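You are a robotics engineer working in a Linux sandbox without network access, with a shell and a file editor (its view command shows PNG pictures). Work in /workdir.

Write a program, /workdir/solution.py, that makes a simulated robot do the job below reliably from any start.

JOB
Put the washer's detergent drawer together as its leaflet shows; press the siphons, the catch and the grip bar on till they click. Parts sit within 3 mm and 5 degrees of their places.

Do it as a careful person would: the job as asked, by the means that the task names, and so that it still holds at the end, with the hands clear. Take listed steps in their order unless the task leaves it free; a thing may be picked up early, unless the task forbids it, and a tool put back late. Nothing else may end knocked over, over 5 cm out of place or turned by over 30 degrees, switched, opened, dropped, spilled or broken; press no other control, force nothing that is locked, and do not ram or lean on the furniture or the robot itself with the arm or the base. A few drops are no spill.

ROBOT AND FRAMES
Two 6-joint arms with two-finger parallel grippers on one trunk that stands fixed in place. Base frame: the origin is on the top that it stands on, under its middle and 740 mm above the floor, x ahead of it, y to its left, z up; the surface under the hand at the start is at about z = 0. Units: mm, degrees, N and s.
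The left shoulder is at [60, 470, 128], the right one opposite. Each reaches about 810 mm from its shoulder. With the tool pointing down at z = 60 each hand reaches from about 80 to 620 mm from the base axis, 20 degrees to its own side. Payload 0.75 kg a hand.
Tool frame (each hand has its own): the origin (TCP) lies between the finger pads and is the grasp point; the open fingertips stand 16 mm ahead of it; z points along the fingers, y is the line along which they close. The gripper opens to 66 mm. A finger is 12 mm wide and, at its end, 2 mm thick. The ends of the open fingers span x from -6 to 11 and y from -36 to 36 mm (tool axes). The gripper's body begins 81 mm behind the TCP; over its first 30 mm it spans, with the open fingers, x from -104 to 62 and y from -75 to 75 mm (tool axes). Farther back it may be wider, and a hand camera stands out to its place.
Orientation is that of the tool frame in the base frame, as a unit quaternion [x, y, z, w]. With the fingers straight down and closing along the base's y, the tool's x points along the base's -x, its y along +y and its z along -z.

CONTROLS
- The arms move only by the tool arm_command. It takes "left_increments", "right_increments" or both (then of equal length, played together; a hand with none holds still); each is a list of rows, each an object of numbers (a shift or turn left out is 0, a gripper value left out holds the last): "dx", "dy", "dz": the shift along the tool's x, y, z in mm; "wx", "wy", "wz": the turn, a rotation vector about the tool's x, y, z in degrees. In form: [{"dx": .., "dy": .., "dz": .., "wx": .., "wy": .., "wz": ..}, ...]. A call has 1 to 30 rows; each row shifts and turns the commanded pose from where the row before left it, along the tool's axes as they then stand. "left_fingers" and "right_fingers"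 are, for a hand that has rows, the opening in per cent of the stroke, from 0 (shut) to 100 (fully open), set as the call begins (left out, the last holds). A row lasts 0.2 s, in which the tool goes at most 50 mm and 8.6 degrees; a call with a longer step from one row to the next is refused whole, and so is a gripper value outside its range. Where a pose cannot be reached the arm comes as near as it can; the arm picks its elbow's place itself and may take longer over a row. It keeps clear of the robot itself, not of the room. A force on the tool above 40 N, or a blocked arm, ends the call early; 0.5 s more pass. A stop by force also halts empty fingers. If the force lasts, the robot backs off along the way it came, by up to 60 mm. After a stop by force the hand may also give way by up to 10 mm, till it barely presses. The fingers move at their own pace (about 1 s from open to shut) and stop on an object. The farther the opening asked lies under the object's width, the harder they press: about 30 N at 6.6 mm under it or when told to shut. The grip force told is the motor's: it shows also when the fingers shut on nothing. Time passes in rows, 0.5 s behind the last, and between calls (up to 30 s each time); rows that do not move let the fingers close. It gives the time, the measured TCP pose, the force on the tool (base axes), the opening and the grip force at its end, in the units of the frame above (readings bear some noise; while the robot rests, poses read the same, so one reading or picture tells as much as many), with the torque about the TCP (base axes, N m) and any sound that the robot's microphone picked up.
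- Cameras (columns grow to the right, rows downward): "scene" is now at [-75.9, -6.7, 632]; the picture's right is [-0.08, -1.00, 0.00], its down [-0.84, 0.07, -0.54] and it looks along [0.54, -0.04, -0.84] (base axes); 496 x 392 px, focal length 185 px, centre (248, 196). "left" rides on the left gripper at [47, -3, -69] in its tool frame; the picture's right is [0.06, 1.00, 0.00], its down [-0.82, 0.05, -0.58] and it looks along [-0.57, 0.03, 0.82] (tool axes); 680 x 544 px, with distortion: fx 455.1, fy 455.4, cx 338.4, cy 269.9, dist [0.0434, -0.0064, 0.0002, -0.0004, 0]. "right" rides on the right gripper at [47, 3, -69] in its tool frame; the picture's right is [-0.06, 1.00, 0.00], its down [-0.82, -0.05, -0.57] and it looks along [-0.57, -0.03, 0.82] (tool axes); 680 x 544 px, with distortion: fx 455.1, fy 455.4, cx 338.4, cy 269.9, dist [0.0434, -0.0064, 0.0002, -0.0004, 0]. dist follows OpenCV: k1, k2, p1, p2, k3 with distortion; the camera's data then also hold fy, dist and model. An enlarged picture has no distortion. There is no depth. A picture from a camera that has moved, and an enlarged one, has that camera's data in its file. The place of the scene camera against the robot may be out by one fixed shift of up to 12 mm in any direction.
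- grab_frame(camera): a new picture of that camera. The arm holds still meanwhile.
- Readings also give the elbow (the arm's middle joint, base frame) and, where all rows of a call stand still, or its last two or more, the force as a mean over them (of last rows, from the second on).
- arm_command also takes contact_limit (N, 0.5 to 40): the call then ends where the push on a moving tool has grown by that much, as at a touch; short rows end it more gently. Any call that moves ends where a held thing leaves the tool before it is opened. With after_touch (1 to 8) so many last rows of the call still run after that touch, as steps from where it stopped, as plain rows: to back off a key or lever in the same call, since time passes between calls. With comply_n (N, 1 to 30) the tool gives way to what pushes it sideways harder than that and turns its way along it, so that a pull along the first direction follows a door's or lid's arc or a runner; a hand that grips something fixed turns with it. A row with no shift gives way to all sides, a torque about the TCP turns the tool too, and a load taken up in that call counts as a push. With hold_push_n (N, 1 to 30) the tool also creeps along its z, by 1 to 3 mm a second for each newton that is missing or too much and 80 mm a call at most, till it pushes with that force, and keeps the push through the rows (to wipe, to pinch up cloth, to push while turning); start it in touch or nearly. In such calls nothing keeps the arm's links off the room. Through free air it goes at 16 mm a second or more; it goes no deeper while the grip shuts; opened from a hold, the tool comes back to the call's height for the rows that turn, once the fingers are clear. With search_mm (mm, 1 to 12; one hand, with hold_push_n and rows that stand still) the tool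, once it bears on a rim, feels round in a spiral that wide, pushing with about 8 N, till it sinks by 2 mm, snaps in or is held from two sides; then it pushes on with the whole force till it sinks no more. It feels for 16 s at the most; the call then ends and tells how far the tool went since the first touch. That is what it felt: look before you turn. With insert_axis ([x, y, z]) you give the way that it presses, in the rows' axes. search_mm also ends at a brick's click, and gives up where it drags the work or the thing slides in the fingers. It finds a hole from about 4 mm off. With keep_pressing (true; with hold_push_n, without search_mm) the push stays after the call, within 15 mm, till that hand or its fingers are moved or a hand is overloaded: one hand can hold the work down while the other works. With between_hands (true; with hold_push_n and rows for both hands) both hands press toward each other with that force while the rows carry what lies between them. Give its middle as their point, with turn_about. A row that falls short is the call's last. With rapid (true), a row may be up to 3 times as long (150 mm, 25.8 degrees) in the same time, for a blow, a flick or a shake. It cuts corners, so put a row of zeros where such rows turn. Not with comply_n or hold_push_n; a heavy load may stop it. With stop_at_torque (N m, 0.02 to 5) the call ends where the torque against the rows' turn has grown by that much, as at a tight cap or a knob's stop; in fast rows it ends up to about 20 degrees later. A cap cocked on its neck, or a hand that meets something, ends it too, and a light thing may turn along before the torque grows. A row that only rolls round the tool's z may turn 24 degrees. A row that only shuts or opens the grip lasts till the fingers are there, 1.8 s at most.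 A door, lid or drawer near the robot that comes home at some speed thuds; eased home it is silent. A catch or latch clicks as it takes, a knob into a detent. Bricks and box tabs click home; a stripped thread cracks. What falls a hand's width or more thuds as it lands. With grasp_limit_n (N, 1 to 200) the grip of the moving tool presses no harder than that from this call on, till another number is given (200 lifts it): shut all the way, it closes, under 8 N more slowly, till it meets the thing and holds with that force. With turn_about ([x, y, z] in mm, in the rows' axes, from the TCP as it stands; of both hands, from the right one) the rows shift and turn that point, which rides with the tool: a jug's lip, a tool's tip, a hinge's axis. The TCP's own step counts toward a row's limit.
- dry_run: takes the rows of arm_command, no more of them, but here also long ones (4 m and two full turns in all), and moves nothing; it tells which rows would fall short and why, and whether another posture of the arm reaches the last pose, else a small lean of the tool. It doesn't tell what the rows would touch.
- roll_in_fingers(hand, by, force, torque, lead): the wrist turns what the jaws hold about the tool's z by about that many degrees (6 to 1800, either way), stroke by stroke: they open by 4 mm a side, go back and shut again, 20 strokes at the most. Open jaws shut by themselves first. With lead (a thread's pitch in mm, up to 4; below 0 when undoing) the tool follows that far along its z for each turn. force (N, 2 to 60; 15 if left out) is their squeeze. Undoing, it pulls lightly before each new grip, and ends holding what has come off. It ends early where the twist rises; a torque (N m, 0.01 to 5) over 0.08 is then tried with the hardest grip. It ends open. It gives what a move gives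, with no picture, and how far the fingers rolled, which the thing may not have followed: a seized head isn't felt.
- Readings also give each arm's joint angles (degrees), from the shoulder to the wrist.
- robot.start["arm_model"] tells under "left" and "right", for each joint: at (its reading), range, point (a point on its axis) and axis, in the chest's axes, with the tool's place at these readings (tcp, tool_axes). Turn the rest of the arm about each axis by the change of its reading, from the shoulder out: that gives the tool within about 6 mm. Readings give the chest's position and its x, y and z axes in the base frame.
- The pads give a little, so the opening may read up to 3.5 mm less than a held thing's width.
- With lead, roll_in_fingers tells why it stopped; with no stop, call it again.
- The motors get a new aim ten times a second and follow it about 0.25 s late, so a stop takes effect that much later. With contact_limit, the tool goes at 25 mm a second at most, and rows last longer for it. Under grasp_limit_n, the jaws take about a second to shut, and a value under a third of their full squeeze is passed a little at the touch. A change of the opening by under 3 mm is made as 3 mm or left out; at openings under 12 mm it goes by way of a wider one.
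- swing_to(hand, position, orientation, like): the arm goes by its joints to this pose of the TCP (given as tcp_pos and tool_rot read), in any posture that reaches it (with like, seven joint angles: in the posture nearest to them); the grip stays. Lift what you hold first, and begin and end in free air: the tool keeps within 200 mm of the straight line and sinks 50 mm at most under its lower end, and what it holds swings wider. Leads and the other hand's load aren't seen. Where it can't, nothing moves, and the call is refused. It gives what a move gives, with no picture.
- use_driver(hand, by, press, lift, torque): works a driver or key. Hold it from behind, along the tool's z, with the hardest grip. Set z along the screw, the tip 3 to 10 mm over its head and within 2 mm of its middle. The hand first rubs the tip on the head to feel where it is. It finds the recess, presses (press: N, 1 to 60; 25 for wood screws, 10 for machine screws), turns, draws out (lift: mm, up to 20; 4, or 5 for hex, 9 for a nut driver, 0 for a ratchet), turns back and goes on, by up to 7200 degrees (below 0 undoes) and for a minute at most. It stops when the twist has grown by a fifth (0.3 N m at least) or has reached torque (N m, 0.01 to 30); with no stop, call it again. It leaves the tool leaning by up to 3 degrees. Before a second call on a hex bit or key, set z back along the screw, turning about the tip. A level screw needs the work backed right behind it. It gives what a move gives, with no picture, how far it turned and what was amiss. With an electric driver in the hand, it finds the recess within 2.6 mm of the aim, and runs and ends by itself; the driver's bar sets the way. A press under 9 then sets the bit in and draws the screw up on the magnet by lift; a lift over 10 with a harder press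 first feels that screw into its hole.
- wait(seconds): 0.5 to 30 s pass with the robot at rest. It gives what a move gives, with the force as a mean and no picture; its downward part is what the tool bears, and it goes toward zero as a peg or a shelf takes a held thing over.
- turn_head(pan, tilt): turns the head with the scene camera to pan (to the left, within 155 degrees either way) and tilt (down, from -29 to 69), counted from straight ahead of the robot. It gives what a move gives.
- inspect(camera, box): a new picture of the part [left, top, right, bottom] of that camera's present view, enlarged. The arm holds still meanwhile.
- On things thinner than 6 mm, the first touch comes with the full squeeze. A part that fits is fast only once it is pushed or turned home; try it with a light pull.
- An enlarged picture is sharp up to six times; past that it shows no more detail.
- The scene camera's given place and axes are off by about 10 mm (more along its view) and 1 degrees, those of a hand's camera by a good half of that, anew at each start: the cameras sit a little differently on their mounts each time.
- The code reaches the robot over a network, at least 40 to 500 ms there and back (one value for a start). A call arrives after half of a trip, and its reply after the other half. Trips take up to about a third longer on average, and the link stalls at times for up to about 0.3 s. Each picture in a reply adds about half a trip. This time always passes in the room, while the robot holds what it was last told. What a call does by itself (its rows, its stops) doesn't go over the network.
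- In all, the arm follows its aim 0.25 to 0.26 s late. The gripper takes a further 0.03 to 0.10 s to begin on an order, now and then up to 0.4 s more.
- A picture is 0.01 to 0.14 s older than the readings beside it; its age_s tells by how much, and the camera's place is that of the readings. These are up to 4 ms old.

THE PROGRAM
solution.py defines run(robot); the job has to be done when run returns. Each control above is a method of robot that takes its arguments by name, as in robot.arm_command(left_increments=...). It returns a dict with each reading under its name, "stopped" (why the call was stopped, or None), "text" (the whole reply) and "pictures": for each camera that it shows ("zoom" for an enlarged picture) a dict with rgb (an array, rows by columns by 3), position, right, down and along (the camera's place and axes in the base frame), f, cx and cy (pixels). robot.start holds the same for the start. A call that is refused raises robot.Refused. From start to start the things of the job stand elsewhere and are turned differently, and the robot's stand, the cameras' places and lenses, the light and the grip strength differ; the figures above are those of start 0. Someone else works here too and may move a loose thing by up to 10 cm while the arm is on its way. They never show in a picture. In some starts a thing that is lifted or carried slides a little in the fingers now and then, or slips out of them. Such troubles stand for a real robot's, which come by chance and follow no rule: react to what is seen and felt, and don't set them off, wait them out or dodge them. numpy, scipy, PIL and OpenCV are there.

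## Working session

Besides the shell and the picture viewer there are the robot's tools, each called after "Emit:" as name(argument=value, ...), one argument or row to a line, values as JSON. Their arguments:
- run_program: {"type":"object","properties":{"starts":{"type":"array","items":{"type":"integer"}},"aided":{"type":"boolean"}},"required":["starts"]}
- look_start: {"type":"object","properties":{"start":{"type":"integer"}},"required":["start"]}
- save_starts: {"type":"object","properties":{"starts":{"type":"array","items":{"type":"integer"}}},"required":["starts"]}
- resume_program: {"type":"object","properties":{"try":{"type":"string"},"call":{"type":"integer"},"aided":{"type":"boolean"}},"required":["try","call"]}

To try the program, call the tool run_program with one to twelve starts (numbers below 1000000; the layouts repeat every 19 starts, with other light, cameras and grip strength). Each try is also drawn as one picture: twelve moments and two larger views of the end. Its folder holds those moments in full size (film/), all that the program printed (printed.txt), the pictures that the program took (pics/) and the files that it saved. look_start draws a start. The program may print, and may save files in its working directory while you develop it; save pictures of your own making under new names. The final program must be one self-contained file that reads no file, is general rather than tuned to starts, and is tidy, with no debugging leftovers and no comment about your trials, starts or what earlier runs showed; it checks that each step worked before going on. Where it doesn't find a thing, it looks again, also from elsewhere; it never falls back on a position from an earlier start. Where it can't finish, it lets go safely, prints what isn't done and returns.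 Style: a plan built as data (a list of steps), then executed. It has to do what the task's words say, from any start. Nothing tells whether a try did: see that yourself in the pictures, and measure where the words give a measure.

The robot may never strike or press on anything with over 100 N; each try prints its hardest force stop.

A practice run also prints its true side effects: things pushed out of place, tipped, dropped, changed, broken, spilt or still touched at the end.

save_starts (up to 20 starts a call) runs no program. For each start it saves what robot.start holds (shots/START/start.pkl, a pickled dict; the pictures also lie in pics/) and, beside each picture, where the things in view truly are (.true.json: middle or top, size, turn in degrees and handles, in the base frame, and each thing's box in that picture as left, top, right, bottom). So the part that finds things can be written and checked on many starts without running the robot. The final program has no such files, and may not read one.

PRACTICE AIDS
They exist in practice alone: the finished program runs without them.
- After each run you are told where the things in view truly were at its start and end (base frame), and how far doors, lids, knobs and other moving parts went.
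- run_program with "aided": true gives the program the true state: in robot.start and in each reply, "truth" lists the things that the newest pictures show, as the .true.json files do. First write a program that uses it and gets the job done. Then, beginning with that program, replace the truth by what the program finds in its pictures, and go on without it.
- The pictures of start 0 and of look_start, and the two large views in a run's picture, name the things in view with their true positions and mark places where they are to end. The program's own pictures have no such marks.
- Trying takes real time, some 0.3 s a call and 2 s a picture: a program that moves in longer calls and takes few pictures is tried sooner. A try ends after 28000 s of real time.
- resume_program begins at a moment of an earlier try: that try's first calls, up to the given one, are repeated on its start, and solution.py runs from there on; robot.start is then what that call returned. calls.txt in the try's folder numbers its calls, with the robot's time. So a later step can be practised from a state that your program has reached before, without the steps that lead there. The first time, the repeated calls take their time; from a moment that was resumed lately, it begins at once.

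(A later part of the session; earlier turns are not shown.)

```bash
cd /workdir; cat dev/c_vision.py
```

```text
# ---------------------------------------------------------------- pictures and model fitting

# Hue (degrees), its half range and the least saturation of each colour, after white balance.
HUES = {"blue": (212, 25, 0.30), "green": (107, 32, 0.31), "orange": (19, 12, 0.50),
        "brown": (17, 12, 0.38), "yellow": (51, 9, 0.56)}
GREYS = {"white": (70, 90), "grey": (25, 45)}
DIRECTIONS = 8
WORK_AREA = ((-330, 300), (-580, 580))


def ramp(value, low, high):
    return np.clip((value - low) / (high - low), 0, 1)


@dataclass(eq=False)
class Thing:
    """Something on the table; its pose is in the world frame, and None while it is not found."""
    name: str
    shape: Shape
    colour: str = None
    pose: np.ndarray = None

    @property
    def middle(self):
        return apply(self.pose, self.shape.middle)


class View:
    """One undistorted picture, with the pose of its camera in the world frame."""

    def __init__(self, picture, pose, screens, balance):
        self.rgb = np.ascontiguousarray(picture["rgb"])
        self.f = float(picture["f"])
        self.centre = np.array([picture["cx"], picture["cy"]]) - 0.5
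        self.size = np.array(self.rgb.shape[1::-1])
        self.pose = pose
        self.screens = screens
        self.balance = np.float32(balance)
        self.cache = {}

    @cached_property
    def smooth(self):
        return cv2.GaussianBlur(self.rgb.astype(np.float32), (0, 0), 1.0) * self.balance

    @property
    def middle(self):
        return self.pose[:3, 3]

    def forget(self):
        """Frees the memory of all that was worked out from the picture."""
        self.cache = {}
        for name in ("smooth", "contrast", "off_table"):
            self.__dict__.pop(name, None)

    def project(self, points):
        local = apply(inv(self.pose), points)
        depth = np.maximum(local[..., 2], 1.0)
        return self.centre + self.f * local[..., :2] / depth[..., None], depth

    def inside(self, pixels, border=4):
        return ((pixels > border) & (pixels < self.size - 1 - border)).all(-1)

    def ground(self, pixel, height):
        """Where the ray through a pixel meets a level plane."""
        ray = self.pose[:3, :3] @ np.r_[(np.asarray(pixel) - self.centre) / self.f, 1]
        return self.middle + ray * (height - self.middle[2]) / min(ray[2], -1e-3)

    def tint(self, colour):
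        """How much each pixel looks like that colour, from 0 to 1."""
        if colour not in self.cache:
            hue, saturation, value = cv2.split(cv2.cvtColor(self.smooth, cv2.COLOR_RGB2HSV))
            if colour in HUES:
                middle, spread_, least = HUES[colour]
                away = np.abs((hue - middle + 180) % 360 - 180)
                like = ramp(away, spread_ + 3, spread_ - 3) * ramp(saturation, least - 0.06, least + 0.06)
                like *= ramp(value, 6, 14)
            else:
                glow = 0.12 * ramp(value, 170, 120) * ramp(hue, 100, 70)
                like = ramp(saturation - glow, 0.18, 0.11) * ramp(value, *GREYS[colour])
            self.cache[colour] = like.astype(np.float32)
        return self.cache[colour]

    @cached_property
    def contrast(self):
        """How sharply the brightness changes at each pixel, from 0 to 1."""
        level = np.log(self.smooth.mean(2) + 20)
        across, down = (cv2.Sobel(level, cv2.CV_32F, *order, scale=1 / 8) for order in ((1, 0), (0, 1)))
        return ramp(np.hypot(across, down), 0.025, 0.07)

    @cached_property
    def off_table(self):
        """The pixels that show something beyond the work area."""
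        mask = np.ones(self.size[::-1], np.uint8)
        grid = np.stack(np.meshgrid(*(np.linspace(*span, 40) for span in WORK_AREA), [0, 60]), -1).reshape(-1, 3)
        pixels, depth = self.project(grid)
        hull = cv2.convexHull(pixels[depth > 40].astype(np.int32))
        return cv2.fillConvexPoly(mask, hull, 0)

    def ridges(self, shrink):
        """Edge strength for each direction, in a picture shrunk by a whole factor."""
        if shrink not in self.cache:
            small = cv2.resize(self.smooth, None, fx=1 / shrink, fy=1 / shrink, interpolation=cv2.INTER_AREA)
            across, down = (cv2.Sobel(small, cv2.CV_32F, *order, scale=1 / 8) for order in ((1, 0), (0, 1)))
            xx, yy, xy = (across * across).mean(2), (down * down).mean(2), (across * down).mean(2)
            power = xx + yy
            strength = power / (power + 16) * np.sqrt(power / cv2.dilate(power + 1e-3, np.ones((3, 3))))
            twice = np.arctan2(2 * xy, xx - yy)
            maps = []
            for angle in np.arange(DIRECTIONS) * 2 * np.pi / DIRECTIONS:
                layer = (strength * np.maximum(np.cos(twice - angle), 0) ** 2).astype(np.float32)
                maps.append(cv2.GaussianBlur(layer, (0, 0), 0.7) - 0.5 * cv2.blur(layer, (11, 11)))
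            self.cache[shrink] = np.array(maps)
        return self.cache[shrink]

    def hidden(self, points, things):
        """Which world points lie behind the robot or one of these things."""
        hidden = np.zeros(len(points), bool)
        local = apply(inv(self.pose), points)
        for screen in self.screens:
            hidden |= screen.hides(local)
        for thing in things:
            back = inv(thing.pose)
            eye, open_ = apply(back, self.middle), np.flatnonzero(~hidden)
            own = apply(back, points[open_])
            near = thing.shape.bounds.hides(own, eye, 1.0)
            hidden[open_[near]] = thing.shape.hides(own[near], eye, 0.6)
        return hidden

    def samples(self, thing, others, step=6.0, most=900):
        """Rows of point, tangent and outward normal, in the thing's frame, along its visible edges."""
        eye = apply(inv(thing.pose), self.middle)
        points, rounding, tangents, outward = thing.shape.edges(eye)
        pixels, depth = self.project(apply(thing.pose, points))
        keep = np.flatnonzero(self.inside(pixels) & (depth > 20))
        if len(keep):
            stride = max(step * np.median(depth[keep]) / self.f / thing.shape.spacing, len(keep) / most, 1)
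            keep = keep[np.arange(0, len(keep) - 0.5, stride).astype(int)]
            keep = keep[~thing.shape.hides(points[keep], eye)]
            keep = keep[~self.hidden(apply(thing.pose, points[keep]), [o for o in others if o is not thing])]
        return np.stack([points + rounding, tangents, outward], 1)[keep]

    def normals(self, pose, samples):
        """Pixels of edge samples, the normals there (outward on an outline) and how well they show."""
        points = apply(pose, samples[:, 0])
        pixels, depth = self.project(points)
        along, out = (self.project(points + 0.1 * samples[:, i] @ pose[:3, :3].T)[0] - pixels for i in (1, 2))
        normals = unit(along)[:, ::-1] * [1, -1]
        normals[(normals * out).sum(1) < 0] *= -1
        return pixels, normals, ramp(np.linalg.norm(along, axis=1) * depth / (0.1 * self.f), 0.2, 0.4)

    def match(self, thing, samples, reach):
        """For each sample: its normal, how far off the likeliest edge lies along it, and its strength."""
        pixels, normals, shown = self.normals(thing.pose, samples)
        steps = np.arange(-int(reach) - 3, int(reach) + 4)
        line = (pixels[:, None] + steps[:, None] * normals[:, None]).astype(np.float32)
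        sideways = (2.5 * normals[:, None, ::-1] * [1, -1]).astype(np.float32)
        profile = sum(cv2.remap(self.smooth, line + side * sideways, None, cv2.INTER_LINEAR,
                                borderMode=cv2.BORDER_REPLICATE) for side in (-1, 0, 1)) / 3
        slope = np.sqrt(((profile[:, 3:-1] - profile[:, 1:-3]) ** 2).mean(2)) / 2
        before, middle, after = slope[:, :-2], slope[:, 1:-1], slope[:, 2:]
        strength = middle ** 2 / (middle ** 2 + 2.5 ** 2) * ((middle >= before) & (middle > after))
        rim = np.abs(samples[:, 2]).sum(1) > 0
        if thing.colour:
            tint = cv2.remap(self.tint(thing.colour), line, None, cv2.INTER_LINEAR)
            inner, outer = np.maximum(tint[:, :-6], tint[:, 1:-5]), tint[:, 6:]
            own = np.where(rim[:, None], inner, np.minimum(inner, outer))
            strength = strength * (0.1 + 0.9 * own)
        offsets = steps[3:-3]
        best = (strength * np.exp(-0.5 * (offsets / (0.6 * reach)) ** 2)).argmax(1)
        index = np.arange(len(best)), best
        curve = np.minimum(before[index] - 2 * middle[index] + after[index], -1e-6)
        offset = offsets[best] + np.clip(0.5 * (before[index] - after[index]) / curve, -0.5, 0.5)
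        return normals, offset, strength[index] * shown, np.where(rim, 1.0, 0.5) * shown

    def gradient(self, points, normals):
        """How many pixels along its normal each point moves for a millimetre along the world's axes."""
        local = apply(inv(self.pose), points)
        rows = np.c_[normals, -(normals * local[:, :2]).sum(1) / local[:, 2]] * self.f / local[:, 2:]
        return rows @ self.pose[:3, :3].T, float(np.median(self.f / local[:, 2]))

    def silhouette(self, shape, pose, scale=1.0, corner=(0, 0), size=None):
        size = self.size if size is None else size
        mask = np.zeros((int(size[1]), int(size[0])), np.uint8)
        pixels = ((self.project(apply(pose, shape.corners))[0] - corner + 0.5) * scale - 0.5).clip(-4000, 4000)
        for hull in np.split((pixels * 8).round().astype(np.int32), shape.splits):
            cv2.fillConvexPoly(mask, cv2.convexHull(hull), 1, shift=3)
        return mask

    def robot_mask(self):
        if "robot" not in self.cache:
            grid = np.stack(np.meshgrid(*(np.arange(2, side, 4) for side in self.size)), -1)
            rays = np.c_[(grid.reshape(-1, 2) - self.centre) / self.f, np.ones(grid.size // 2)]
            mask = np.any([screen.hides(rays * 900) for screen in self.screens], 0).reshape(grid.shape[:2])
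            mask = cv2.dilate(mask.astype(np.uint8), np.ones((3, 3)))
            self.cache["robot"] = cv2.resize(mask, tuple(self.size.tolist()), interpolation=cv2.INTER_NEAREST)
        return self.cache["robot"]


def doubt(shift, turn):
    """The covariance of a pose that is known to so many mm and degrees."""
    return np.diag(np.r_[np.broadcast_to(shift, 3), np.broadcast_to(turn, 3)].astype(float) ** 2)


@dataclass
class Fit:
    """The share of each (view, thing)'s edges that the picture bears out, and what doubt is left."""
    support: dict
    counts: dict
    covariance: dict

    def score(self, *members):
        pairs = [pair for pair in self.support if all(member in pair for member in members)]
        return sum(self.support[p] * self.counts[p] for p in pairs) / (sum(self.counts[p] for p in pairs) + 8)


def fit(pairs, priors, others, reaches=(8, 6, 4, 3, 2.5)):
    """Moves the views and things in `priors` (each with its expected pose and covariance) till the
    edges of the (view, thing) pairs lie on those in the pictures. `others` may hide them."""
    slots = {item: slice(6 * i, 6 * i + 6) for i, item in enumerate(priors)}
    weights = {item: np.linalg.inv(covariance) for item, (_, covariance) in priors.items()}
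    samples, result = {}, Fit({}, {}, {})
    for round_, reach in enumerate(reaches):
        blocks = []
        for view, thing in pairs:
            if round_ % 3 == 0:
                samples[view, thing] = view.samples(thing, others, 6 if round_ else 8)
            found = samples[view, thing]
            if len(found) < 4:
                continue
            normals, offset, strength, worth = view.match(thing, found, reach)
            points = apply(thing.pose, found[:, 0])
            gradient, scale = view.gradient(points, normals)
            rows = np.zeros((len(found), 6 * len(priors)))
            for item, sign in ((thing, 1), (view, -1)):
                if item in slots:
                    rows[:, slots[item]] = sign * np.c_[gradient, np.radians(np.cross(points - item.middle, gradient))]
            noise = float(np.hypot(0.5, 0.12 * scale))
            blocks.append((rows, offset, strength * worth * min(1, 60 / len(found) + 0.1) / noise ** 2, noise))
            hits = np.minimum(1.3 * strength, 1) * np.exp(-0.5 * (offset / (1.6 * noise + 0.4)) ** 2)
            result.support[view, thing] = float(hits @ worth / (worth.sum() + 1e-6))
            result.counts[view, thing] = len(found)
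        step = np.zeros(6 * len(priors))
        for tighten in (2.5, 3.5, 4.5):
            matrix, vector = np.zeros((len(step), len(step))), np.zeros(len(step))
            for item, slot in slots.items():
                matrix[slot, slot] = weights[item]
                vector[slot] = weights[item] @ twist_between(item.pose, priors[item][0], item.middle)
            for rows, offset, weight, noise in blocks:
                width = max(reach / tighten, 1.3 * noise)
                weight = weight * min(1, (2 * noise / width) ** 2) / (1 + ((offset - rows @ step) / width) ** 2) ** 1.5
                matrix += rows.T @ (rows * weight[:, None])
                vector += rows.T @ (weight * offset)
            step = np.linalg.solve(matrix, vector)
        for item, slot in slots.items():
            item.pose = nudged(item.pose, step[slot], item.middle)
    covariance = np.linalg.inv(matrix)
    result.covariance = {item: covariance[slot, slot] for item, slot in slots.items()}
    return result


def sweep(view, things, others, motions, reach, keep=3):
    """Tries rigid motions of the things, each with all shifts across the picture up to `reach` pixels.
    Returns the best few as (motion, shift in pixels)."""
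    shrink = 2 if reach < 50 else 3 if reach < 110 else 4
    half = int(reach / shrink) + 1
    maps = np.pad(view.ridges(shrink), ((0, 0), (half, half), (half, half)))
    windows = np.lib.stride_tricks.sliding_window_view(maps, (2 * half + 1,) * 2, (1, 2))
    found = [view.samples(thing, others, 8, 500) for thing in things]
    world = np.concatenate([np.stack([apply(t.pose, s[:, 0]), s[:, 1] @ t.pose[:3, :3].T, 0 * s[:, 2]], 1)
                            for t, s in zip(things, found)])
    world = world[::1 + len(world) // 350]
    if len(world) < 8:
        return []
    offsets = np.arange(-half, half + 1)
    nearness = 1 - 0.12 * (offsets[:, None] ** 2 + offsets ** 2) / half ** 2
    peaks = []
    for motion in motions:
        pixels, normals, shown = view.normals(motion, world)
        use = view.inside(pixels) & (shown > 0.5)
        cells = ((pixels[use] + 0.5) / shrink).astype(int)
        bins = (np.arctan2(normals[use, 1], normals[use, 0]) / np.pi * DIRECTIONS).round().astype(int) % DIRECTIONS
        share = 1 / np.sqrt(np.bincount(bins, minlength=DIRECTIONS)[bins] + 5.0)
        score = np.tensordot((share / (share.sum() + 1)).astype(np.float32),
                             windows[bins, cells[:, 1], cells[:, 0]], 1) * nearness
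        for _ in range(2):
            row, column = np.unravel_index(score.argmax(), score.shape)
            peaks.append((score[row, column], motion, shrink * np.array([column - half, row - half], float)))
            score[max(row - 2, 0):row + 3, max(column - 2, 0):column + 3] = -1
    peaks.sort(key=lambda peak: -peak[0])
    chosen, seen = [], []
    for _, motion, shift in peaks:
        pixels = view.project(apply(motion, world[::8, 0]))[0] + shift
        if all(np.abs(pixels - other).mean() > 1.2 * shrink for other in seen):
            seen.append(pixels)
            chosen.append((motion, shift))
        if len(chosen) == keep:
            break
    return chosen


def pan(view, point, shift):
    """The turn about the camera that moves a point's image by so many pixels."""
    pixel = view.project(point)[0]
    start, end = (unit(view.pose[:3, :3] @ np.r_[(p - view.centre) / view.f, 1]) for p in (pixel, pixel + shift))
    return nudged(np.eye(4), np.r_[0, 0, 0, np.degrees(np.cross(start, end))], view.middle)


def place_camera(view, landmarks, others, covariance, offsets=((0, 0, 0),)):
    """Finds a camera's pose from the landmarks in its picture, given the doubt about it. Returns the fit."""
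    expected = view.pose
    shift, turn = (float(np.sqrt(np.linalg.eigvalsh(part)[-1])) for part in (covariance[:3, :3], covariance[3:, 3:]))
    aim = view.ground(view.size / 2, 30)
    axis = unit(aim - view.middle)
    steps = int(turn / 0.6)
    motions = [nudged(frame(offset), np.r_[0, 0, 0, axis * roll], aim)
               for roll in np.linspace(-2 * turn, 2 * turn, 2 * steps + 1) * (steps > 0) for offset in offsets]
    reach = min(170, 2 * view.f * (np.radians(turn) + shift / norm(aim - view.middle)) + 6)
    starts = [inv(pan(view, aim, pixels) @ motion) @ expected
              for motion, pixels in sweep(view, landmarks, others, motions, reach, 2 + int(turn))]
    results = []
    for view.pose in starts or [expected]:
        result = fit([(view, thing) for thing in landmarks], {view: (expected, covariance)}, others,
                     (14, 10, 8, 6, 4, 3, 2.5) if turn > 1.5 else (8, 6, 4, 3))
        results.append((result, view.pose))
    result, view.pose = max(results, key=lambda entry: entry[0].score(view))
    return result
```

```bash
cd /workdir; cat dev/d_arm.py dev/e_arm.py
```

```text
# ---------------------------------------------------------------- the robot's build

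JOINT_LOW = np.array([-170.0, -99, 7, -170, 13, -170])
JOINT_HIGH = np.array([170.0, 66, 173, 170, 121, 170])
UPPER_ARM, FOREARM, HAND, CROOK = float(np.hypot(300, 60)), 300.0, 200.0, float(np.degrees(np.arctan2(60, 300)))
SIDES = {"left": -1, "right": 1}
TIP = np.array([3.0, 0.0, 16.0])


def finger_corners(gap, side):
    """The eight corners of a finger in the tool frame: its tip first, then its root."""
    inner = gap / 2 + 0.15
    tip = [(x, y, z) for x, z in ((-1.95, 16.25), (7.95, 15.75)) for y in (inner, inner + 1.4)]
    root = [(x, y, -44) for x in (-22.1, 21.7) for y in (inner + 5.5, inner + 24.9)]
    return np.array(tip + root) * [1, side, 1]


def block(x, y, z):
    return np.array(list(itertools.product(x, y, z)), float)


def hand_pieces(gap):
    """The hand as convex pieces in the tool frame: the fingers, their roots, rail, motor, bracket, camera."""
    pieces = [finger_corners(gap, side) for side in (-1, 1)]
    pieces += [block((-25, 25), (side * (gap / 2 + 5.5), side * (gap / 2 + 27)), (-82, -44)) for side in (-1, 1)]
    pieces += [block((-30, 30), (-75, 75), (-112, -81)), block((-32, 32), (-30, 30), (-225, -112))]
    for outline_, half in ((((-103, -90), (-118, -122), (-79, -140), (-30, -135), (-30, -112), (-62, -105)), 24),
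                           (((52, -70), (63, -87), (49, -97), (30, -92), (38, -79)), 12)):
        pieces.append(np.array([(x, y, z) for x, z in outline_ for y in (-half, half)], float))
    return pieces


def shoulder(hand):
    return np.array([60.0, -470.0 * SIDES[hand], 128.0])


def links(hand, joints):
    """The tool's pose, and a point on each joint's axis and its direction."""
    side = SIDES[hand]
    base = rot_z(side * joints[0])
    forearm = base @ rot_y(joints[1] + joints[2])
    rolled = forearm @ rot_z(side * joints[3])
    tool = rolled @ rot_y(joints[4]) @ rot_z(side * joints[5])
    elbow = shoulder(hand) + UPPER_ARM * (base @ rot_y(joints[1] + CROOK))[:, 2]
    wrist = elbow + FOREARM * forearm[:, 2]
    points = np.array([shoulder(hand), shoulder(hand), elbow, wrist, wrist, wrist])
    axes = np.array([side * UP, base[:, 1], base[:, 1], side * forearm[:, 2], rolled[:, 1], side * tool[:, 2]])
    return frame(wrist + HAND * tool[:, 2], tool), points, axes


def forward(hand, joints):
    return links(hand, joints)[0]


def jacobian(hand, joints, point=None):
    """Shift of a point on the tool (mm) and turn (degrees) for a degree of each joint."""
    pose, points, axes = links(hand, joints)
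    point = pose[:3, 3] if point is None else point
    return np.r_[np.radians(np.cross(axes, point - points)).T, axes.T]


def inverse(hand, poses):
    """For a pose or an array of them: the joint angles with the elbow up, and the reach left to spare."""
    side = SIDES[hand]
    x, y, z = np.moveaxis(poses[..., :3, 3] - HAND * poses[..., :3, 2] - shoulder(hand), -1, 0)
    span = np.sqrt(x ** 2 + y ** 2 + z ** 2)
    spare, span = UPPER_ARM + FOREARM - span, np.clip(span, 20, UPPER_ARM + FOREARM - 0.01)
    heading, lean = np.arctan2(y, x), np.arctan2(np.hypot(x, y), z)
    upper = lean - np.arccos((UPPER_ARM ** 2 + span ** 2 - FOREARM ** 2) / (2 * UPPER_ARM * span))
    lower = lean + np.arccos((FOREARM ** 2 + span ** 2 - UPPER_ARM ** 2) / (2 * FOREARM * span))
    east, north, up = np.moveaxis(poses[..., :3, :3], (-2, -1), (0, 1))
    out, across = np.cos(heading) * east + np.sin(heading) * north, np.cos(heading) * north - np.sin(heading) * east
    under, along = np.cos(lower) * out - np.sin(lower) * up, np.sin(lower) * out + np.cos(lower) * up
    joints = [side * heading, upper, lower - upper, side * np.arctan2(across[2], under[2]),
              np.arccos(np.clip(along[2], -1, 1)), side * np.arctan2(along[1], -along[0])]
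    return np.degrees(np.stack(joints, -1)) + [0, -CROOK, CROOK, 0, 0, 0], spare


def tool_pose(reply, hand):
    return frame(reply[hand + "_tcp_pos"], Rotation.from_quat(reply[hand + "_tool_rot"]).as_matrix())


def camera_pose(picture):
    left, _, right = np.linalg.svd(np.stack([picture["right"], picture["down"], picture["along"]], 1))
    return frame(picture["position"], left @ right)



def finger_outline(gap):
    """The edges of both fingers that stand out in the hand's own camera."""
    fingers = [finger_corners(gap, side) for side in SIGNS]
    edges = [line(corners[a], corners[b]) for corners in fingers for a, b in ((0, 4), (0, 2), (3, 7))]
    return Shape([box(1, 1, (-300, -299))], marks=edges)


def find_mount(pictures, told, gap):
    """The camera's true pose in the tool frame, from the fingers in pictures with different backgrounds."""
    stack = np.array([picture["rgb"] for picture in pictures], np.float32)
    fingers = Thing("fingers", finger_outline(gap), pose=np.eye(4))
    mean = stack.mean(0) * 110 / stack.mean()
    clear = 150 * ramp(stack.max(0).max(2, keepdims=True) / stack.mean(), 0.6, 0.8) * np.ones(3)
    pose, score = told, 0.0
    for rgb, reaches in ((clear, (60, 50, 40, 30, 20, 14, 10)), (mean, (8, 6, 4, 3))):
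        view = View(dict(pictures[0], rgb=rgb), pose, [], np.ones(3))
        score = fit([(view, fingers)], {view: (told, doubt(5, 0.5))}, [], reaches).score(view)
        pose = view.pose
    return pose, score



# ---------------------------------------------------------------- moving an arm

STROKE = 66.0
ROW_KEYS = ("dx", "dy", "dz", "wx", "wy", "wz")
DEAD_BAND = np.array([0.11, 0.85, 0.32, 0.08, 0.14, 0.08])
STICKINESS = np.array([0.3, 7.0, 1.2, 0.3, 0.3, 0.1])
STIFFNESS = np.array([1.4, 2.1, 1.4, 0.35, 0.35, 0.35])
# How far an arm may differ from its readings: the joints' zeros, the stand's place, the hand's seat.
BUILD_DOUBT = np.r_[1.5, 1.5, 1, 3, 2, 3, 20, 20, 4, 0.7, 0.7, 3, 1.5, 1.5, 1.5, 0.6, 0.6, 0.6]
ARM_SCATTER = doubt(0.9, 0.16)


class Setback(Exception):
    """Something didn't go as planned; the step is taken up afresh."""


@cache
def hand_cloud(gap):
    """Points over the hand in the tool frame, dense at the fingertips, and the radius each stands for."""
    weights = np.array([(a, b, 40 - a - b) for a in range(41) for b in range(41 - a)]) / 40
    points = np.concatenate([(weights @ piece[ConvexHull(piece).simplices]).reshape(-1, 3)
                             for piece in hand_pieces(gap)])
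    size = np.select([points[:, 2] > 0, points[:, 2] > -44], [2.0, 4.5], 14.0)
    keep = np.unique(np.c_[np.floor(points / size[:, None]), size], axis=0, return_index=True)[1]
    return points[keep], 0.6 * (size[keep] - 1.5)


class Arm:
    """One arm. It learns from its camera how its true pose differs from its readings."""

    def __init__(self, robot, hand):
        self.robot, self.hand, self.mate = robot, hand, None
        self.lens = robot.start["pictures"][hand]
        self.told_mount = inv(tool_pose(robot.start, hand)) @ camera_pose(self.lens)
        self.mount, self.stand, self.balance = self.told_mount, np.eye(4), np.ones(3)
        self.errors, self.covariance, self.fixes = np.zeros(18), np.diag(BUILD_DOUBT ** 2), []
        self.load = self.grip = None
        self.read(robot.start)
        self.aim, self.lag = self.joints, np.zeros(6)
        self.home = inverse(hand, frame([260, -420 * SIDES[hand], 260], rot_y(180)))[0]

    def read(self, reply):
        self.joints = np.delete(np.array(reply[self.hand + "_joint angles"], float), 2)
        self.joints = self.joints_at(tool_pose(reply, self.hand))
        self.gap = float(reply[self.hand + "_finger_gap"])

    def joints_at(self, told):
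        """The joint angles, near the present ones, at which the tool reads this pose."""
        joints = self.joints
        for _ in range(2):
            rates = jacobian(self.hand, joints)
            miss = twist_between(forward(self.hand, joints), told)
            joints = joints + np.linalg.solve(rates.T @ rates + 1e-3 * np.eye(6), rates.T @ miss)
        return joints

    def build(self, errors):
        """The stand's pose in the world, the joints' zeros and the tool's pose on the wrist."""
        return nudged(self.stand, errors[6:12]), errors[:6], frame(errors[12:15], rot(errors[15:]))

    def tool(self, joints=None, errors=None):
        stand, zeros, seat = self.build(self.errors if errors is None else errors)
        return stand @ forward(self.hand, (self.joints if joints is None else joints) + zeros) @ seat

    def reach(self, poses, spare):
        """The joint angles for an array of tool poses, and which of these the arm can take with ease."""
        stand, zeros, seat = self.build(self.errors)
        joints, left = inverse(self.hand, inv(stand) @ poses @ inv(seat))
        joints = joints - zeros
        return joints, ((joints > JOINT_LOW) & (joints < JOINT_HIGH)).all(-1) & (left >= spare)

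    def solve(self, pose, spare=15):
        joints, able = self.reach(pose, spare)
        return joints if able else None

    def cloud(self, joints, gap):
        """World points over the hand and the links, and the radius each stands for."""
        stand, zeros, _ = self.build(self.errors)
        points, radii = hand_cloud(round(gap))
        bones = links(self.hand, joints + zeros)[1][1:4]
        bones = np.concatenate([np.linspace(start, end, 10) for start, end in zip(bones, bones[1:])])
        return np.r_[apply(self.tool(joints), points), apply(stand, bones)], np.r_[radii, [48] * len(bones)]

    def hulls(self):
        """The hand and the links as convex pieces in the world."""
        stand, zeros, _ = self.build(self.errors)
        bones = apply(stand, links(self.hand, self.joints + zeros)[1][1:4])
        cube = block(*[(-32, 32)] * 3)
        return [apply(self.tool(), piece) for piece in hand_pieces(self.gap)] + [
            np.r_[start + cube, end + cube] for start, end in zip(bones, bones[1:])]

    def sensitivity(self, joints):
        """How the camera's pose changes with each of the errors."""
        camera = self.tool(joints) @ self.mount
        return np.stack([twist_between(camera, self.tool(joints, self.errors + step) @ self.mount) / 0.1
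                         for step in 0.1 * np.eye(18)], 1)

    def camera_doubt(self, joints):
        rates = self.sensitivity(joints)
        return rates @ self.covariance @ rates.T + ARM_SCATTER

    def learn(self, joints, camera, covariance):
        """Takes in that the camera was seen to stand there, and refits the errors to all such fixes."""
        self.fixes.append((joints, camera, np.linalg.inv(covariance + ARM_SCATTER), self.sensitivity(joints)))
        for _ in range(3):
            matrix = np.diag(BUILD_DOUBT ** -2)
            vector = -matrix @ self.errors
            for joints, camera, weight, rates in self.fixes:
                miss = twist_between(self.tool(joints) @ self.mount, camera)
                weight = weight / (1 + miss @ weight @ miss / 30) if len(self.fixes) > 2 else weight
                matrix = matrix + rates.T @ weight @ rates
                vector = vector + rates.T @ weight @ miss
            self.errors = self.errors + np.linalg.solve(matrix, vector)
        self.covariance = np.linalg.inv(matrix)

    def send(self, aims, **options):
        """Commands these joint angles, one to a row, and returns the last reply."""
        rows = []
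        while len(rows) < len(aims):
            step = inv(forward(self.hand, ([self.aim] + aims)[len(rows)])) @ forward(self.hand, aims[len(rows)])
            if norm(step[:3, 3]) > 48 or norm(rotvec(step)) > 8.3:
                aims.insert(len(rows), (([self.aim] + aims)[len(rows)] + aims[len(rows)]) / 2)
            else:
                rows.append(dict(zip(ROW_KEYS, map(float, [*step[:3, 3], *rotvec(step)]))))
        for first in range(0, len(rows), 30):
            reply = self.robot.arm_command(**{self.hand + "_increments": rows[first:first + 30]}, **options)
            self.read(reply)
            self.mate.read(reply)
            if self.load:
                self.load.pose = self.tool() @ self.grip
            self.aim = self.joints + self.lag if reply["stopped"] else aims[-1]
            if reply["stopped"]:
                break
        return reply

    def follow(self, path, rest=2, trust=0.45):
        """Goes along a path of joint angles, aiming far enough ahead to overcome the joints' friction."""
        aims, slack, last = [], np.zeros(6), self.joints
        for joints in path:
            slack, last = np.clip(slack + (joints - last) / 0.3, -1, 1), joints
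            aims.append(joints + self.lag + DEAD_BAND * slack)
        reply = self.send(aims + aims[-1:] * rest)
        if reply["stopped"]:
            raise Setback(f"the {self.hand} arm was stopped: {reply['stopped']}")
        self.lag = self.lag + trust * np.clip(path[-1] - self.joints, -1.5, 1.5)

    def travel(self, goal):
        """Goes straight by its joints, gently at both ends."""
        start = self.joints
        poses = [forward(self.hand, joints) for joints in np.linspace(start, goal, 7)]
        steps = np.array([twist_between(*pair) for pair in zip(poses, poses[1:])])
        rows = np.maximum(np.linalg.norm(steps[:, :3], axis=1) / 30, np.linalg.norm(steps[:, 3:], axis=1) / 5.3).sum()
        rows *= 1.3 if self.load else 1.0
        stops = np.linspace(start, goal, 2 + int(rows / 26))
        for first, last in zip(stops, stops[1:]):
            self.follow([first + share * (last - first) for share in eased(rows / (len(stops) - 1) + 1)], trust=0.3)

    def line(self, goal, pace):
        """The joint angles along a straight way of the tool, about `pace` mm to a row."""
        start = self.tool()
        twist = twist_between(start, goal)
        path = [self.solve(blend(start, goal, share), 2)
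                for share in eased(max(norm(twist[:3]), 4 * norm(twist[3:])) / pace)]
        if any(joints is None for joints in path):
            raise Setback(f"the way is out of the {self.hand} arm's reach")
        return path

    def glide(self, goal, pace=10.0, trust=0.3):
        self.follow(self.line(goal, pace), trust=trust)

    def fine_step(self, points, shifts):
        """The small change of the joints that shifts these points of the tool so, sparing the sticky joints."""
        stand, zeros, _ = self.build(self.errors)
        tool = self.tool()
        rates = [jacobian(self.hand, self.joints + zeros, point) for point in apply(inv(stand) @ tool, points)]
        rows = np.concatenate([stand[:3, :3] @ rate[:3] * [[1], [1], [0.6]] for rate in rates]) / np.sqrt(len(points))
        wanted = (shifts * np.array([1, 1, 0.6]) + 0 * points).ravel() / np.sqrt(len(points))
        matrix = rows.T @ rows + 0.2 * rates[0][3:].T @ rates[0][3:] + np.diag(STICKINESS ** 2)
        return np.linalg.solve(matrix, rows.T @ wanted)

    def settle(self, goal, points, across=0.8, down=2.0, tries=4):
        """Corrects the pose in free air till these points of the tool are that near their places."""
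        for _ in range(tries):
            miss = apply(goal, points) - apply(self.tool(), points)
            aside, turn = np.linalg.norm(miss[:, :2], axis=1).max(), norm(rotvec(inv(goal) @ self.tool()))
            if aside > 3 or np.abs(miss[:, 2]).max() > 4 or turn > 1.2:
                self.glide(goal)
            elif aside > across or np.abs(miss[:, 2]).max() > down:
                self.follow([self.joints + self.fine_step(points, miss)])
            else:
                break

    def resume(self):
        """Gives the arm an absolute aim, so that the steps sent from now on start from a known pose."""
        pose = forward(self.hand, self.joints)
        self.read(self.robot.swing_to(hand=self.hand, position=pose[:3, 3].tolist(), like=np.insert(self.joints, 2, 0).tolist(),
                                      orientation=Rotation.from_matrix(pose[:3, :3]).as_quat().tolist()))
        self.aim, self.lag = self.joints_at(pose), np.zeros(6)

    def set_gap(self, gap, rows=6):
        self.send([self.aim] * rows, **{self.hand + "_fingers": float(np.clip(100 * gap / STROKE, 0, 100))})


def eased(count):
    """Shares of a way, from row to row, with a gentle start and end."""
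    shares = np.linspace(0, 1, int(np.ceil(max(count, 0.5))) + 1)[1:]
    return shares ** 2 * (3 - 2 * shares)
```

```bash
cd /workdir; cat dev/f_parts.py dev/h_grasp.py
```

```text
# ---------------------------------------------------------------- the parts and how to find them

X, Y = np.eye(3)[:2]


@dataclass(eq=False)
class Part(Thing):
    """A part to be fitted. `ups` are the directions in it that can point up while it rests, `stands` those
    with which it may be set down, `turns` the turns about its z that leave it alike, and `grasps` the
    ways to hold it: the tool's pose in it, the width held and a penalty."""
    ups: list = field(default_factory=list)
    stands: list = field(default_factory=list)
    turns: tuple = (0, 180)
    grasps: list = field(default_factory=list)
    sightings: list = field(default_factory=list)
    score: float = 0.0
    on_body: np.ndarray = None

    def lose(self):
        self.pose, self.score, self.sightings = None, 0.0, []


def pinches(point, closing, width, leans, aheads=(6,), penalty=0.0, unleaned=-UP):
    """Grasps round a point that lies `ahead` of the TCP, the fingers leaning about the closing axis."""
    grasps = []
    for lean, flip, ahead in itertools.product(leans, SIGNS, aheads):
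        along = rot(closing * lean) @ unleaned
        axes = np.stack([np.cross(closing * flip, along), closing * flip, along], 1)
        grasps.append((frame(point - axes @ [TIP[0], 0, ahead], axes), width, penalty + 0.25 * (ahead - aheads[0])))
    return grasps


def leaning(angle):
    return rot_y(angle) @ UP


def make_parts():
    gentle, steep = range(-40, 41, 10), range(-60, 61, 10)
    parts = [Part("long divider", long_divider_shape(), "grey", ups=[UP, X, -X], turns=(0,),
                  grasps=pinches([0, 0, 38], X, 3, gentle))]
    for name, colour in (("liquid flap", "yellow"), ("short divider", "grey")):
        parts.append(Part(name, plate_shape(), colour, ups=[UP, Y],
                          grasps=pinches([0, 0, 52], Y, 3, steep) + pinches([0, 0, 56], X, 24, steep, (10,), 4)))
    for use, colour, length in (("softener", "blue", 80), ("bleach", "green", 60)):
        parts.append(Part(use + " cup", cup_shape(length), colour, ups=[UP, X, -UP], stands=[UP, X],
                          grasps=pinches([0, length / 2 - 1.5, 51], Y, 3, steep)))
        parts.append(Part(use + " siphon", siphon_shape(), colour, ups=[leaning(80), leaning(110), UP, -UP],
                          stands=[leaning(80)], turns=tuple(range(0, 360, 15)),
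                          grasps=pinches([0, 0, 45], Y, 16, range(0, 101, 10), (7, 10, 13))
                          + pinches([0, 0, 22], Y, 17, range(70, 181, 22), (9,), 1)))
    parts.append(Part("release catch", catch_shape(), "orange", ups=[X, Y, UP, -UP], stands=[X, Y, UP],
                      grasps=pinches([0, 0, 18.6], Y, 32, range(0, 101, 10), (8, 11, 14, 17))
                      + pinches([0, 0, 18.6], X, 18, range(0, 101, 10), (8, 11), 0.5)
                      + pinches([0, 0, 16], Y, 32, range(120, 181, 15), (10, 13), 1)
                      + pinches([0, 0, 6], Y, 23, range(90, 181, 15), (11, 14), 1)
                      + pinches([0, 0, 12], UP, 24, range(0, 151, 30), (11, 14, 17), 1.5, X)))
    pegs = [grasp for side in SIGNS for grasp in pinches([30 * side, 0, 70.5], X, 6, range(-90, 91, 15), (13,), 3)]
    parts.append(Part("front panel", panel_shape(), "white", ups=[UP, -Y, unit(Y - 0.19 * UP)],
                      stands=[UP, -Y], turns=(0,), grasps=pinches([0, 0, 60], Y, 14, gentle, (10, 12)) + pegs))
    parts.append(Part("grip bar", bar_shape(), "brown", ups=[UP], stands=[UP],
                      grasps=pinches([0, 0, 9.5], Y, 16, gentle, (10, 12))))
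    return {part.name: part for part in parts}


def ground_height(points):
    x, y = points[..., 0], points[..., 1]
    on_board = (x > BOARD_X[0]) & (x < BOARD_X[1]) & (y > BOARD_Y[0]) & (y < BOARD_Y[1])
    on_mat = (np.abs(x) < 85) & (y > -150) & (y < 175)
    return np.where(on_mat, MAT_TOP, np.where(on_board, BOARD_TOP, 0.0))


def resting(shape, up, yaw, spot):
    """The pose of a shape that rests with that direction up and its middle over a spot."""
    tip = unit(np.cross(up, UP)) if abs(up[2]) < 0.99 else X
    axes = rot_z(yaw) @ rot(tip * angle_between(up, UP))
    point = np.r_[spot[:2], 0] - axes @ shape.middle
    point[2] = ground_height(np.asarray(spot)) - (shape.corners @ axes[2]).min()
    return frame(point, axes)


def colour_masks(view, part, known):
    """Where the picture shows the part's colour, and where it can't tell whether the part is there."""
    blind = view.robot_mask() | view.off_table
    for thing in known:
        if thing is not part and thing.colour in (part.colour, "any"):
            blind |= cv2.dilate(view.silhouette(thing.shape, thing.pose), np.ones((7, 7)))
    mask = (view.tint(part.colour) > 0.5).astype(np.uint8) & (1 - blind)
    return cv2.morphologyEx(mask, cv2.MORPH_OPEN, np.ones((3, 3))), blind


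def overlap(view, part, mask, blind):
    """How well the part's silhouette agrees with the patch of its colour, from 0 to 1."""
    own = view.silhouette(part.shape, part.pose)
    whole = own.sum() + 1.0
    around = cv2.dilate(own, np.ones((2 + int(np.sqrt(whole) / 2),) * 2))
    return (own & mask).sum() / max(((own | around & mask) & (1 - blind)).sum(), 0.6 * whole)


def explained(view, part, known):
    """The share of the edges seen inside the part's silhouette that its model accounts for."""
    inner = cv2.erode(view.silhouette(part.shape, part.pose) & (1 - view.robot_mask()), np.ones((7, 7)))
    drawn = np.zeros_like(inner)
    pixels = view.project(apply(part.pose, view.samples(part, known, 2, 4000)[:, 0]))[0].round().astype(int)
    drawn[np.clip(pixels[:, 1], 0, view.size[1] - 1), np.clip(pixels[:, 0], 0, view.size[0] - 1)] = 1
    seen, slack = view.contrast * inner, 0.02 * inner.sum() + 1
    return ((seen * cv2.dilate(drawn, np.ones((5, 5)))).sum() + slack) / (seen.sum() + slack)


def guesses(view, part, mask, blind):
    """Resting poses whose silhouettes match a patch of the part's colour, the best first."""
    found, stride = [], 6 if part.shape.radius > 70 else 10
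    _, _, stats, centres = cv2.connectedComponentsWithStats(mask)
    for (left, top, width, height, area), centre in zip(stats[1:], centres[1:]):
        spot = view.ground(centre, 25)
        size = view.f * part.shape.radius / norm(spot - view.middle)
        if area < 0.12 * size ** 2:
            continue
        scale, half = 30 / size, 42
        corner = np.array([left, top]) - 1.7 * size
        cut = (int((width + 3.4 * size) * scale), int((height + 3.4 * size) * scale))
        shrink = np.c_[np.eye(2) * scale, (0.5 - corner) * scale - 0.5]
        seen, clear = (cv2.warpAffine(layer.astype(np.float32), shrink, cut) for layer in (mask, 1 - blind))
        for rank, up in enumerate(part.ups):
            for yaw in range(0, 180 if abs(up[2]) > 0.99 and len(part.turns) > 1 else 360, stride):
                level = apply(resting(part.shape, up, yaw, spot), part.shape.middle)[2]
                pose = resting(part.shape, up, yaw, view.ground(centre, level))
                own = view.silhouette(part.shape, pose, scale, centre - half / scale, (2 * half, 2 * half))
                band = cv2.dilate(own, np.ones((11, 11))) - own
                both, shown, beside = (cv2.matchTemplate(layer, template.astype(np.float32), cv2.TM_CCORR)
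                                       for layer, template in ((seen, own), (clear, own), (seen, band)))
                score = both / (np.maximum(shown, 0.7 * own.sum()) + beside + 1)
                cell = np.unravel_index(score.argmax(), score.shape)
                pixel = corner + (np.array(cell[::-1]) + half) / scale
                found.append((score[cell], rank, resting(part.shape, up, yaw, view.ground(pixel, level))))
    return sorted(found, key=lambda guess: 0.02 * guess[1] - guess[0])


def alike(part, first, second, shift, turn):
    """Whether two poses of a part differ by no more than that, its symmetry allowed for."""
    near = norm(apply(first, part.shape.middle) - apply(second, part.shape.middle)) <= shift
    return near and norm(rotvec(inv(first) @ nearest_twin(part, second, first))) <= turn


def nearest_twin(part, pose, like):
    """Of the poses in which the part looks the same as in this one, the one nearest to another."""
    if len(part.turns) > 2:
        spin = np.cross(like[:3, 2], pose[:3, 2])
        return frame(pose[:3, 3], rot(unit(spin) * angle_between(like[:3, 2], pose[:3, 2])) @ like[:3, :3])
    twins = [pose @ frame(axes=rot_z(turn)) for turn in part.turns]
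    return max(twins, key=lambda twin: np.trace(twin[:3, :3].T @ like[:3, :3]))


def refine(views, part, known, covariance, reach=5.0):
    """Fits a part to pictures from up to `reach` mm off. The last picture's camera is the one trusted."""
    priors = {part: (part.pose, covariance), **{view: (view.pose, ARM_SCATTER) for view in views[:-1]}}
    reach = np.clip(reach * views[-1].f / norm(part.middle - views[-1].middle), 6, 20)
    result = fit([(view, part) for view in views], priors, known, (reach, 0.7 * reach, 0.5 * reach, 5, 4, 3, 2.5))
    for view in views[:-1]:
        view.pose = priors[view][0]
    return result


def judge(views, part, known, masks):
    """Fits a loose part to pictures, from where it is taken to be, and tells how well they bear it out."""
    edges = refine(views, part, known, doubt((8, 8, 3), (5, 5, 12))).score(part)
    cover = np.mean([overlap(view, part, *masks[view]) for view in views])
    return 0.4 * edges + 0.4 * cover + 0.2 * np.mean([explained(view, part, known) for view in views])


def search(views, part, known, expected=False):
    """Looks for a loose part in the last of these pictures, and where it is expected, and checks each
    find against all of them. Returns the best score and pose."""
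    masks = {view: colour_masks(view, part, known) for view in views}
    before, best, tried = part.pose, (0.0, None), []
    for likeness, rank, pose in [(1, 0, before)] * expected + guesses(views[-1], part, *masks[views[-1]]):
        if len(tried) == 10 or likeness < max(0.45, 0.8 * best[0]):
            break
        if not any(alike(part, pose, other, 6, 22) for other in tried):
            tried.append(pose)
            part.pose = pose
            score = judge(views, part, known, masks) - 0.005 * rank
            best = max(best, (score, part.pose), key=lambda entry: entry[0])
    part.pose = before
    return best


# ---------------------------------------------------------------- choosing grasps

STANDOFF, LIFT, REGRASP_COST = 60.0, 45.0, 5.0
SPOTS = [(x, side * y) for x in (-130, -60, 10, 80) for y in (210, 280, 350) for side in SIGNS]
SPOTS += [(-240, y) for y in range(-200, 201, 100)] + [(-130, 0)]


@dataclass
class Access:
    """How an arm takes or leaves a part: the part's pose, the tool's pose in it and the fingers' opening."""
    arm: Arm
    pose: np.ndarray
    grasp: np.ndarray
    width: float
    opening: float = 0.0
    tightness: float = np.inf

    @property
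    def tool(self):
        return self.pose @ self.grasp


def backed(tool, distance):
    return tool @ frame([0, 0, -distance])


def hand_room(tool, gap, things):
    points, radii = hand_cloud(round(gap))
    return clearance(apply(tool, points), radii, things, 10.0)


def strain(arm, tools, rise):
    """How awkward each of these tool poses is for the arm; infinite if it can't come, stay and go."""
    joints, able = arm.reach(tools, 20)
    able &= arm.reach(backed(tools, STANDOFF), 10)[1] & arm.reach(shifted(tools, rise * UP), 10)[1]
    cost = (2 * (1 + tools[..., 2, 2]) + ramp(joints[..., 2], 55, 35) + ramp(joints[..., 4], 35, 14)
            + ramp(abs(joints[..., 5]), 130, 170) + ramp(abs(joints[..., 3]), 60, 120))
    return np.where(able & (tools[..., 2, 2] < -0.45), cost, np.inf)


class Planner:
    """Finds a grasp that takes a part to its seat, or the first of a few with stops to regrasp between."""

    def __init__(self, bench, part):
        self.bench, self.part = bench, part
        self.others = [thing for thing in bench.things if thing is not part] + [bench.table, bench.pole]
        self.grasps = [(grasp, width, penalty) for grasp, width, penalty in part.grasps
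                       if hand_room(grasp, width + 1.5, [Thing("", part.shape, pose=np.eye(4))]) > -1]
        self.twins = np.array([frame(axes=rot_z(turn)) for turn in part.turns])
        self.poses, self.costs, self.checked = [], [], {}

    def add(self, pose, rise=LIFT):
        """Adds a pose of the part, with a hopeful cost for each arm, grasp and twin of the pose."""
        tools = pose @ self.twins @ np.array([grasp for grasp, _, _ in self.grasps])[:, None]
        corners = np.array([np.concatenate(hand_pieces(width + 9)) for _, width, _ in self.grasps])
        lowest = (tools[..., 2, :3] @ corners.transpose(0, 2, 1)).min(-1) + tools[..., 2, 3]
        penalty = np.array([[penalty] for _, _, penalty in self.grasps])
        penalty = np.where(lowest > apply(pose, self.part.shape.corners)[:, 2].min() - 2, penalty, np.inf)
        self.poses.append(pose)
        self.costs.append(np.concatenate([strain(arm, tools, rise) + penalty for arm in self.bench.arms]))

    def access(self, index, hold, twin):
        """The access with the widest opening that has room; its tightness is infinite if none has."""
        grasp, width, _ = self.grasps[hold % len(self.grasps)]
        way = Access(self.bench.arms[hold // len(self.grasps)], self.poses[index] @ self.twins[twin], grasp, width)
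        things = self.others + [Thing("", self.part.shape, pose=way.pose)]
        for wider in (22, 14, 9):
            way.opening = min(max(width + wider, 13), STROKE)
            rooms = list(itertools.takewhile(lambda room: room > min(2, wider / 10), (
                hand_room(backed(way.tool, back), way.opening, things) for back in (0, 12, 30))))
            if len(rooms) == 3:
                spare = min(hand_room(backed(way.tool, STANDOFF), STROKE, things),
                            hand_room(shifted(way.tool, 20 * UP), width, self.others))
                if spare > 3:
                    way.tightness = (22 - wider) / 10 + 1.5 * ramp(min(rooms), 4, 1) + 2 * ramp(spare, 10, 3)
                break
        return way

    def stops(self):
        """Poses in which the part could be set down, on free and level spots."""
        part, reach = self.part, self.part.shape.radius + 15
        disc = np.concatenate([ring(share * reach, 6.5, spacing=6)[0] for share in (0.1, 0.4, 0.7, 1)])
        spots = []
        for spot in np.array(SPOTS, float):
            ground = ground_height(0.7 * disc + np.r_[spot, 0])
            if np.ptp(ground) == 0 and clearance(disc + np.r_[spot, ground[0]], 0 * ground, self.others) > 4:
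                spots.append(spot)
        spots.sort(key=lambda spot: norm(spot - self.poses[0][:2, 3]) + norm(spot - self.poses[1][:2, 3]))
        spots = spots[:3] + sorted(spots[3:], key=lambda spot: abs(spot[1]))[:1]
        return [resting(part.shape, up, yaw, spot) for spot in spots for up in part.stands
                for yaw in range(0, 180 if up[2] > 0.99 and len(part.turns) > 1 else 360, 30)]

    def cheapest(self):
        """The cheapest chain of (pose, hold, twin) from the first pose to the second, as far as is known."""
        costs = np.array([cost.min(1) for cost in self.costs])
        ahead = [costs[1]]
        for _ in range(2 * (len(costs) > 2)):
            ahead.append((costs + (costs + ahead[-1]).min(1, keepdims=True)).min(0) + REGRASP_COST)
        totals = [(costs[0] + later).min() for later in ahead]
        level, index, chain = int(np.argmin(totals)), 0, []
        for level in range(level, -1, -1):
            hold = int((costs[index] + ahead[level]).argmin())
            after = int((costs[:, hold] + (costs + ahead[level - 1]).min(1)).argmin()) if level else 1
            chain += [(place, hold, int(self.costs[place][hold].argmin())) for place in (index, after)]
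            index = after
        return min(totals), chain

    def plan(self, seat, rise):
        """Returns the access to take the part by, the one to leave it by, and whether that is at its seat."""
        self.add(self.part.pose)
        self.add(seat, rise)
        while True:
            total, chain = self.cheapest()
            unchecked = [link for link in chain if link not in self.checked]
            if total > 2 * REGRASP_COST and len(self.poses) == 2 and (stops := self.stops()):
                for stop in stops:
                    self.add(stop)
            elif total == np.inf:
                raise Setback(f"no grasp takes the {self.part.name} to its place")
            elif unchecked:
                index, hold, twin = link = unchecked[0]
                self.checked[link] = self.access(*link)
                self.costs[index][hold, twin] += self.checked[link].tightness
            else:
                return self.checked[chain[0]], self.checked[chain[1]], chain[1][0] == 1
```

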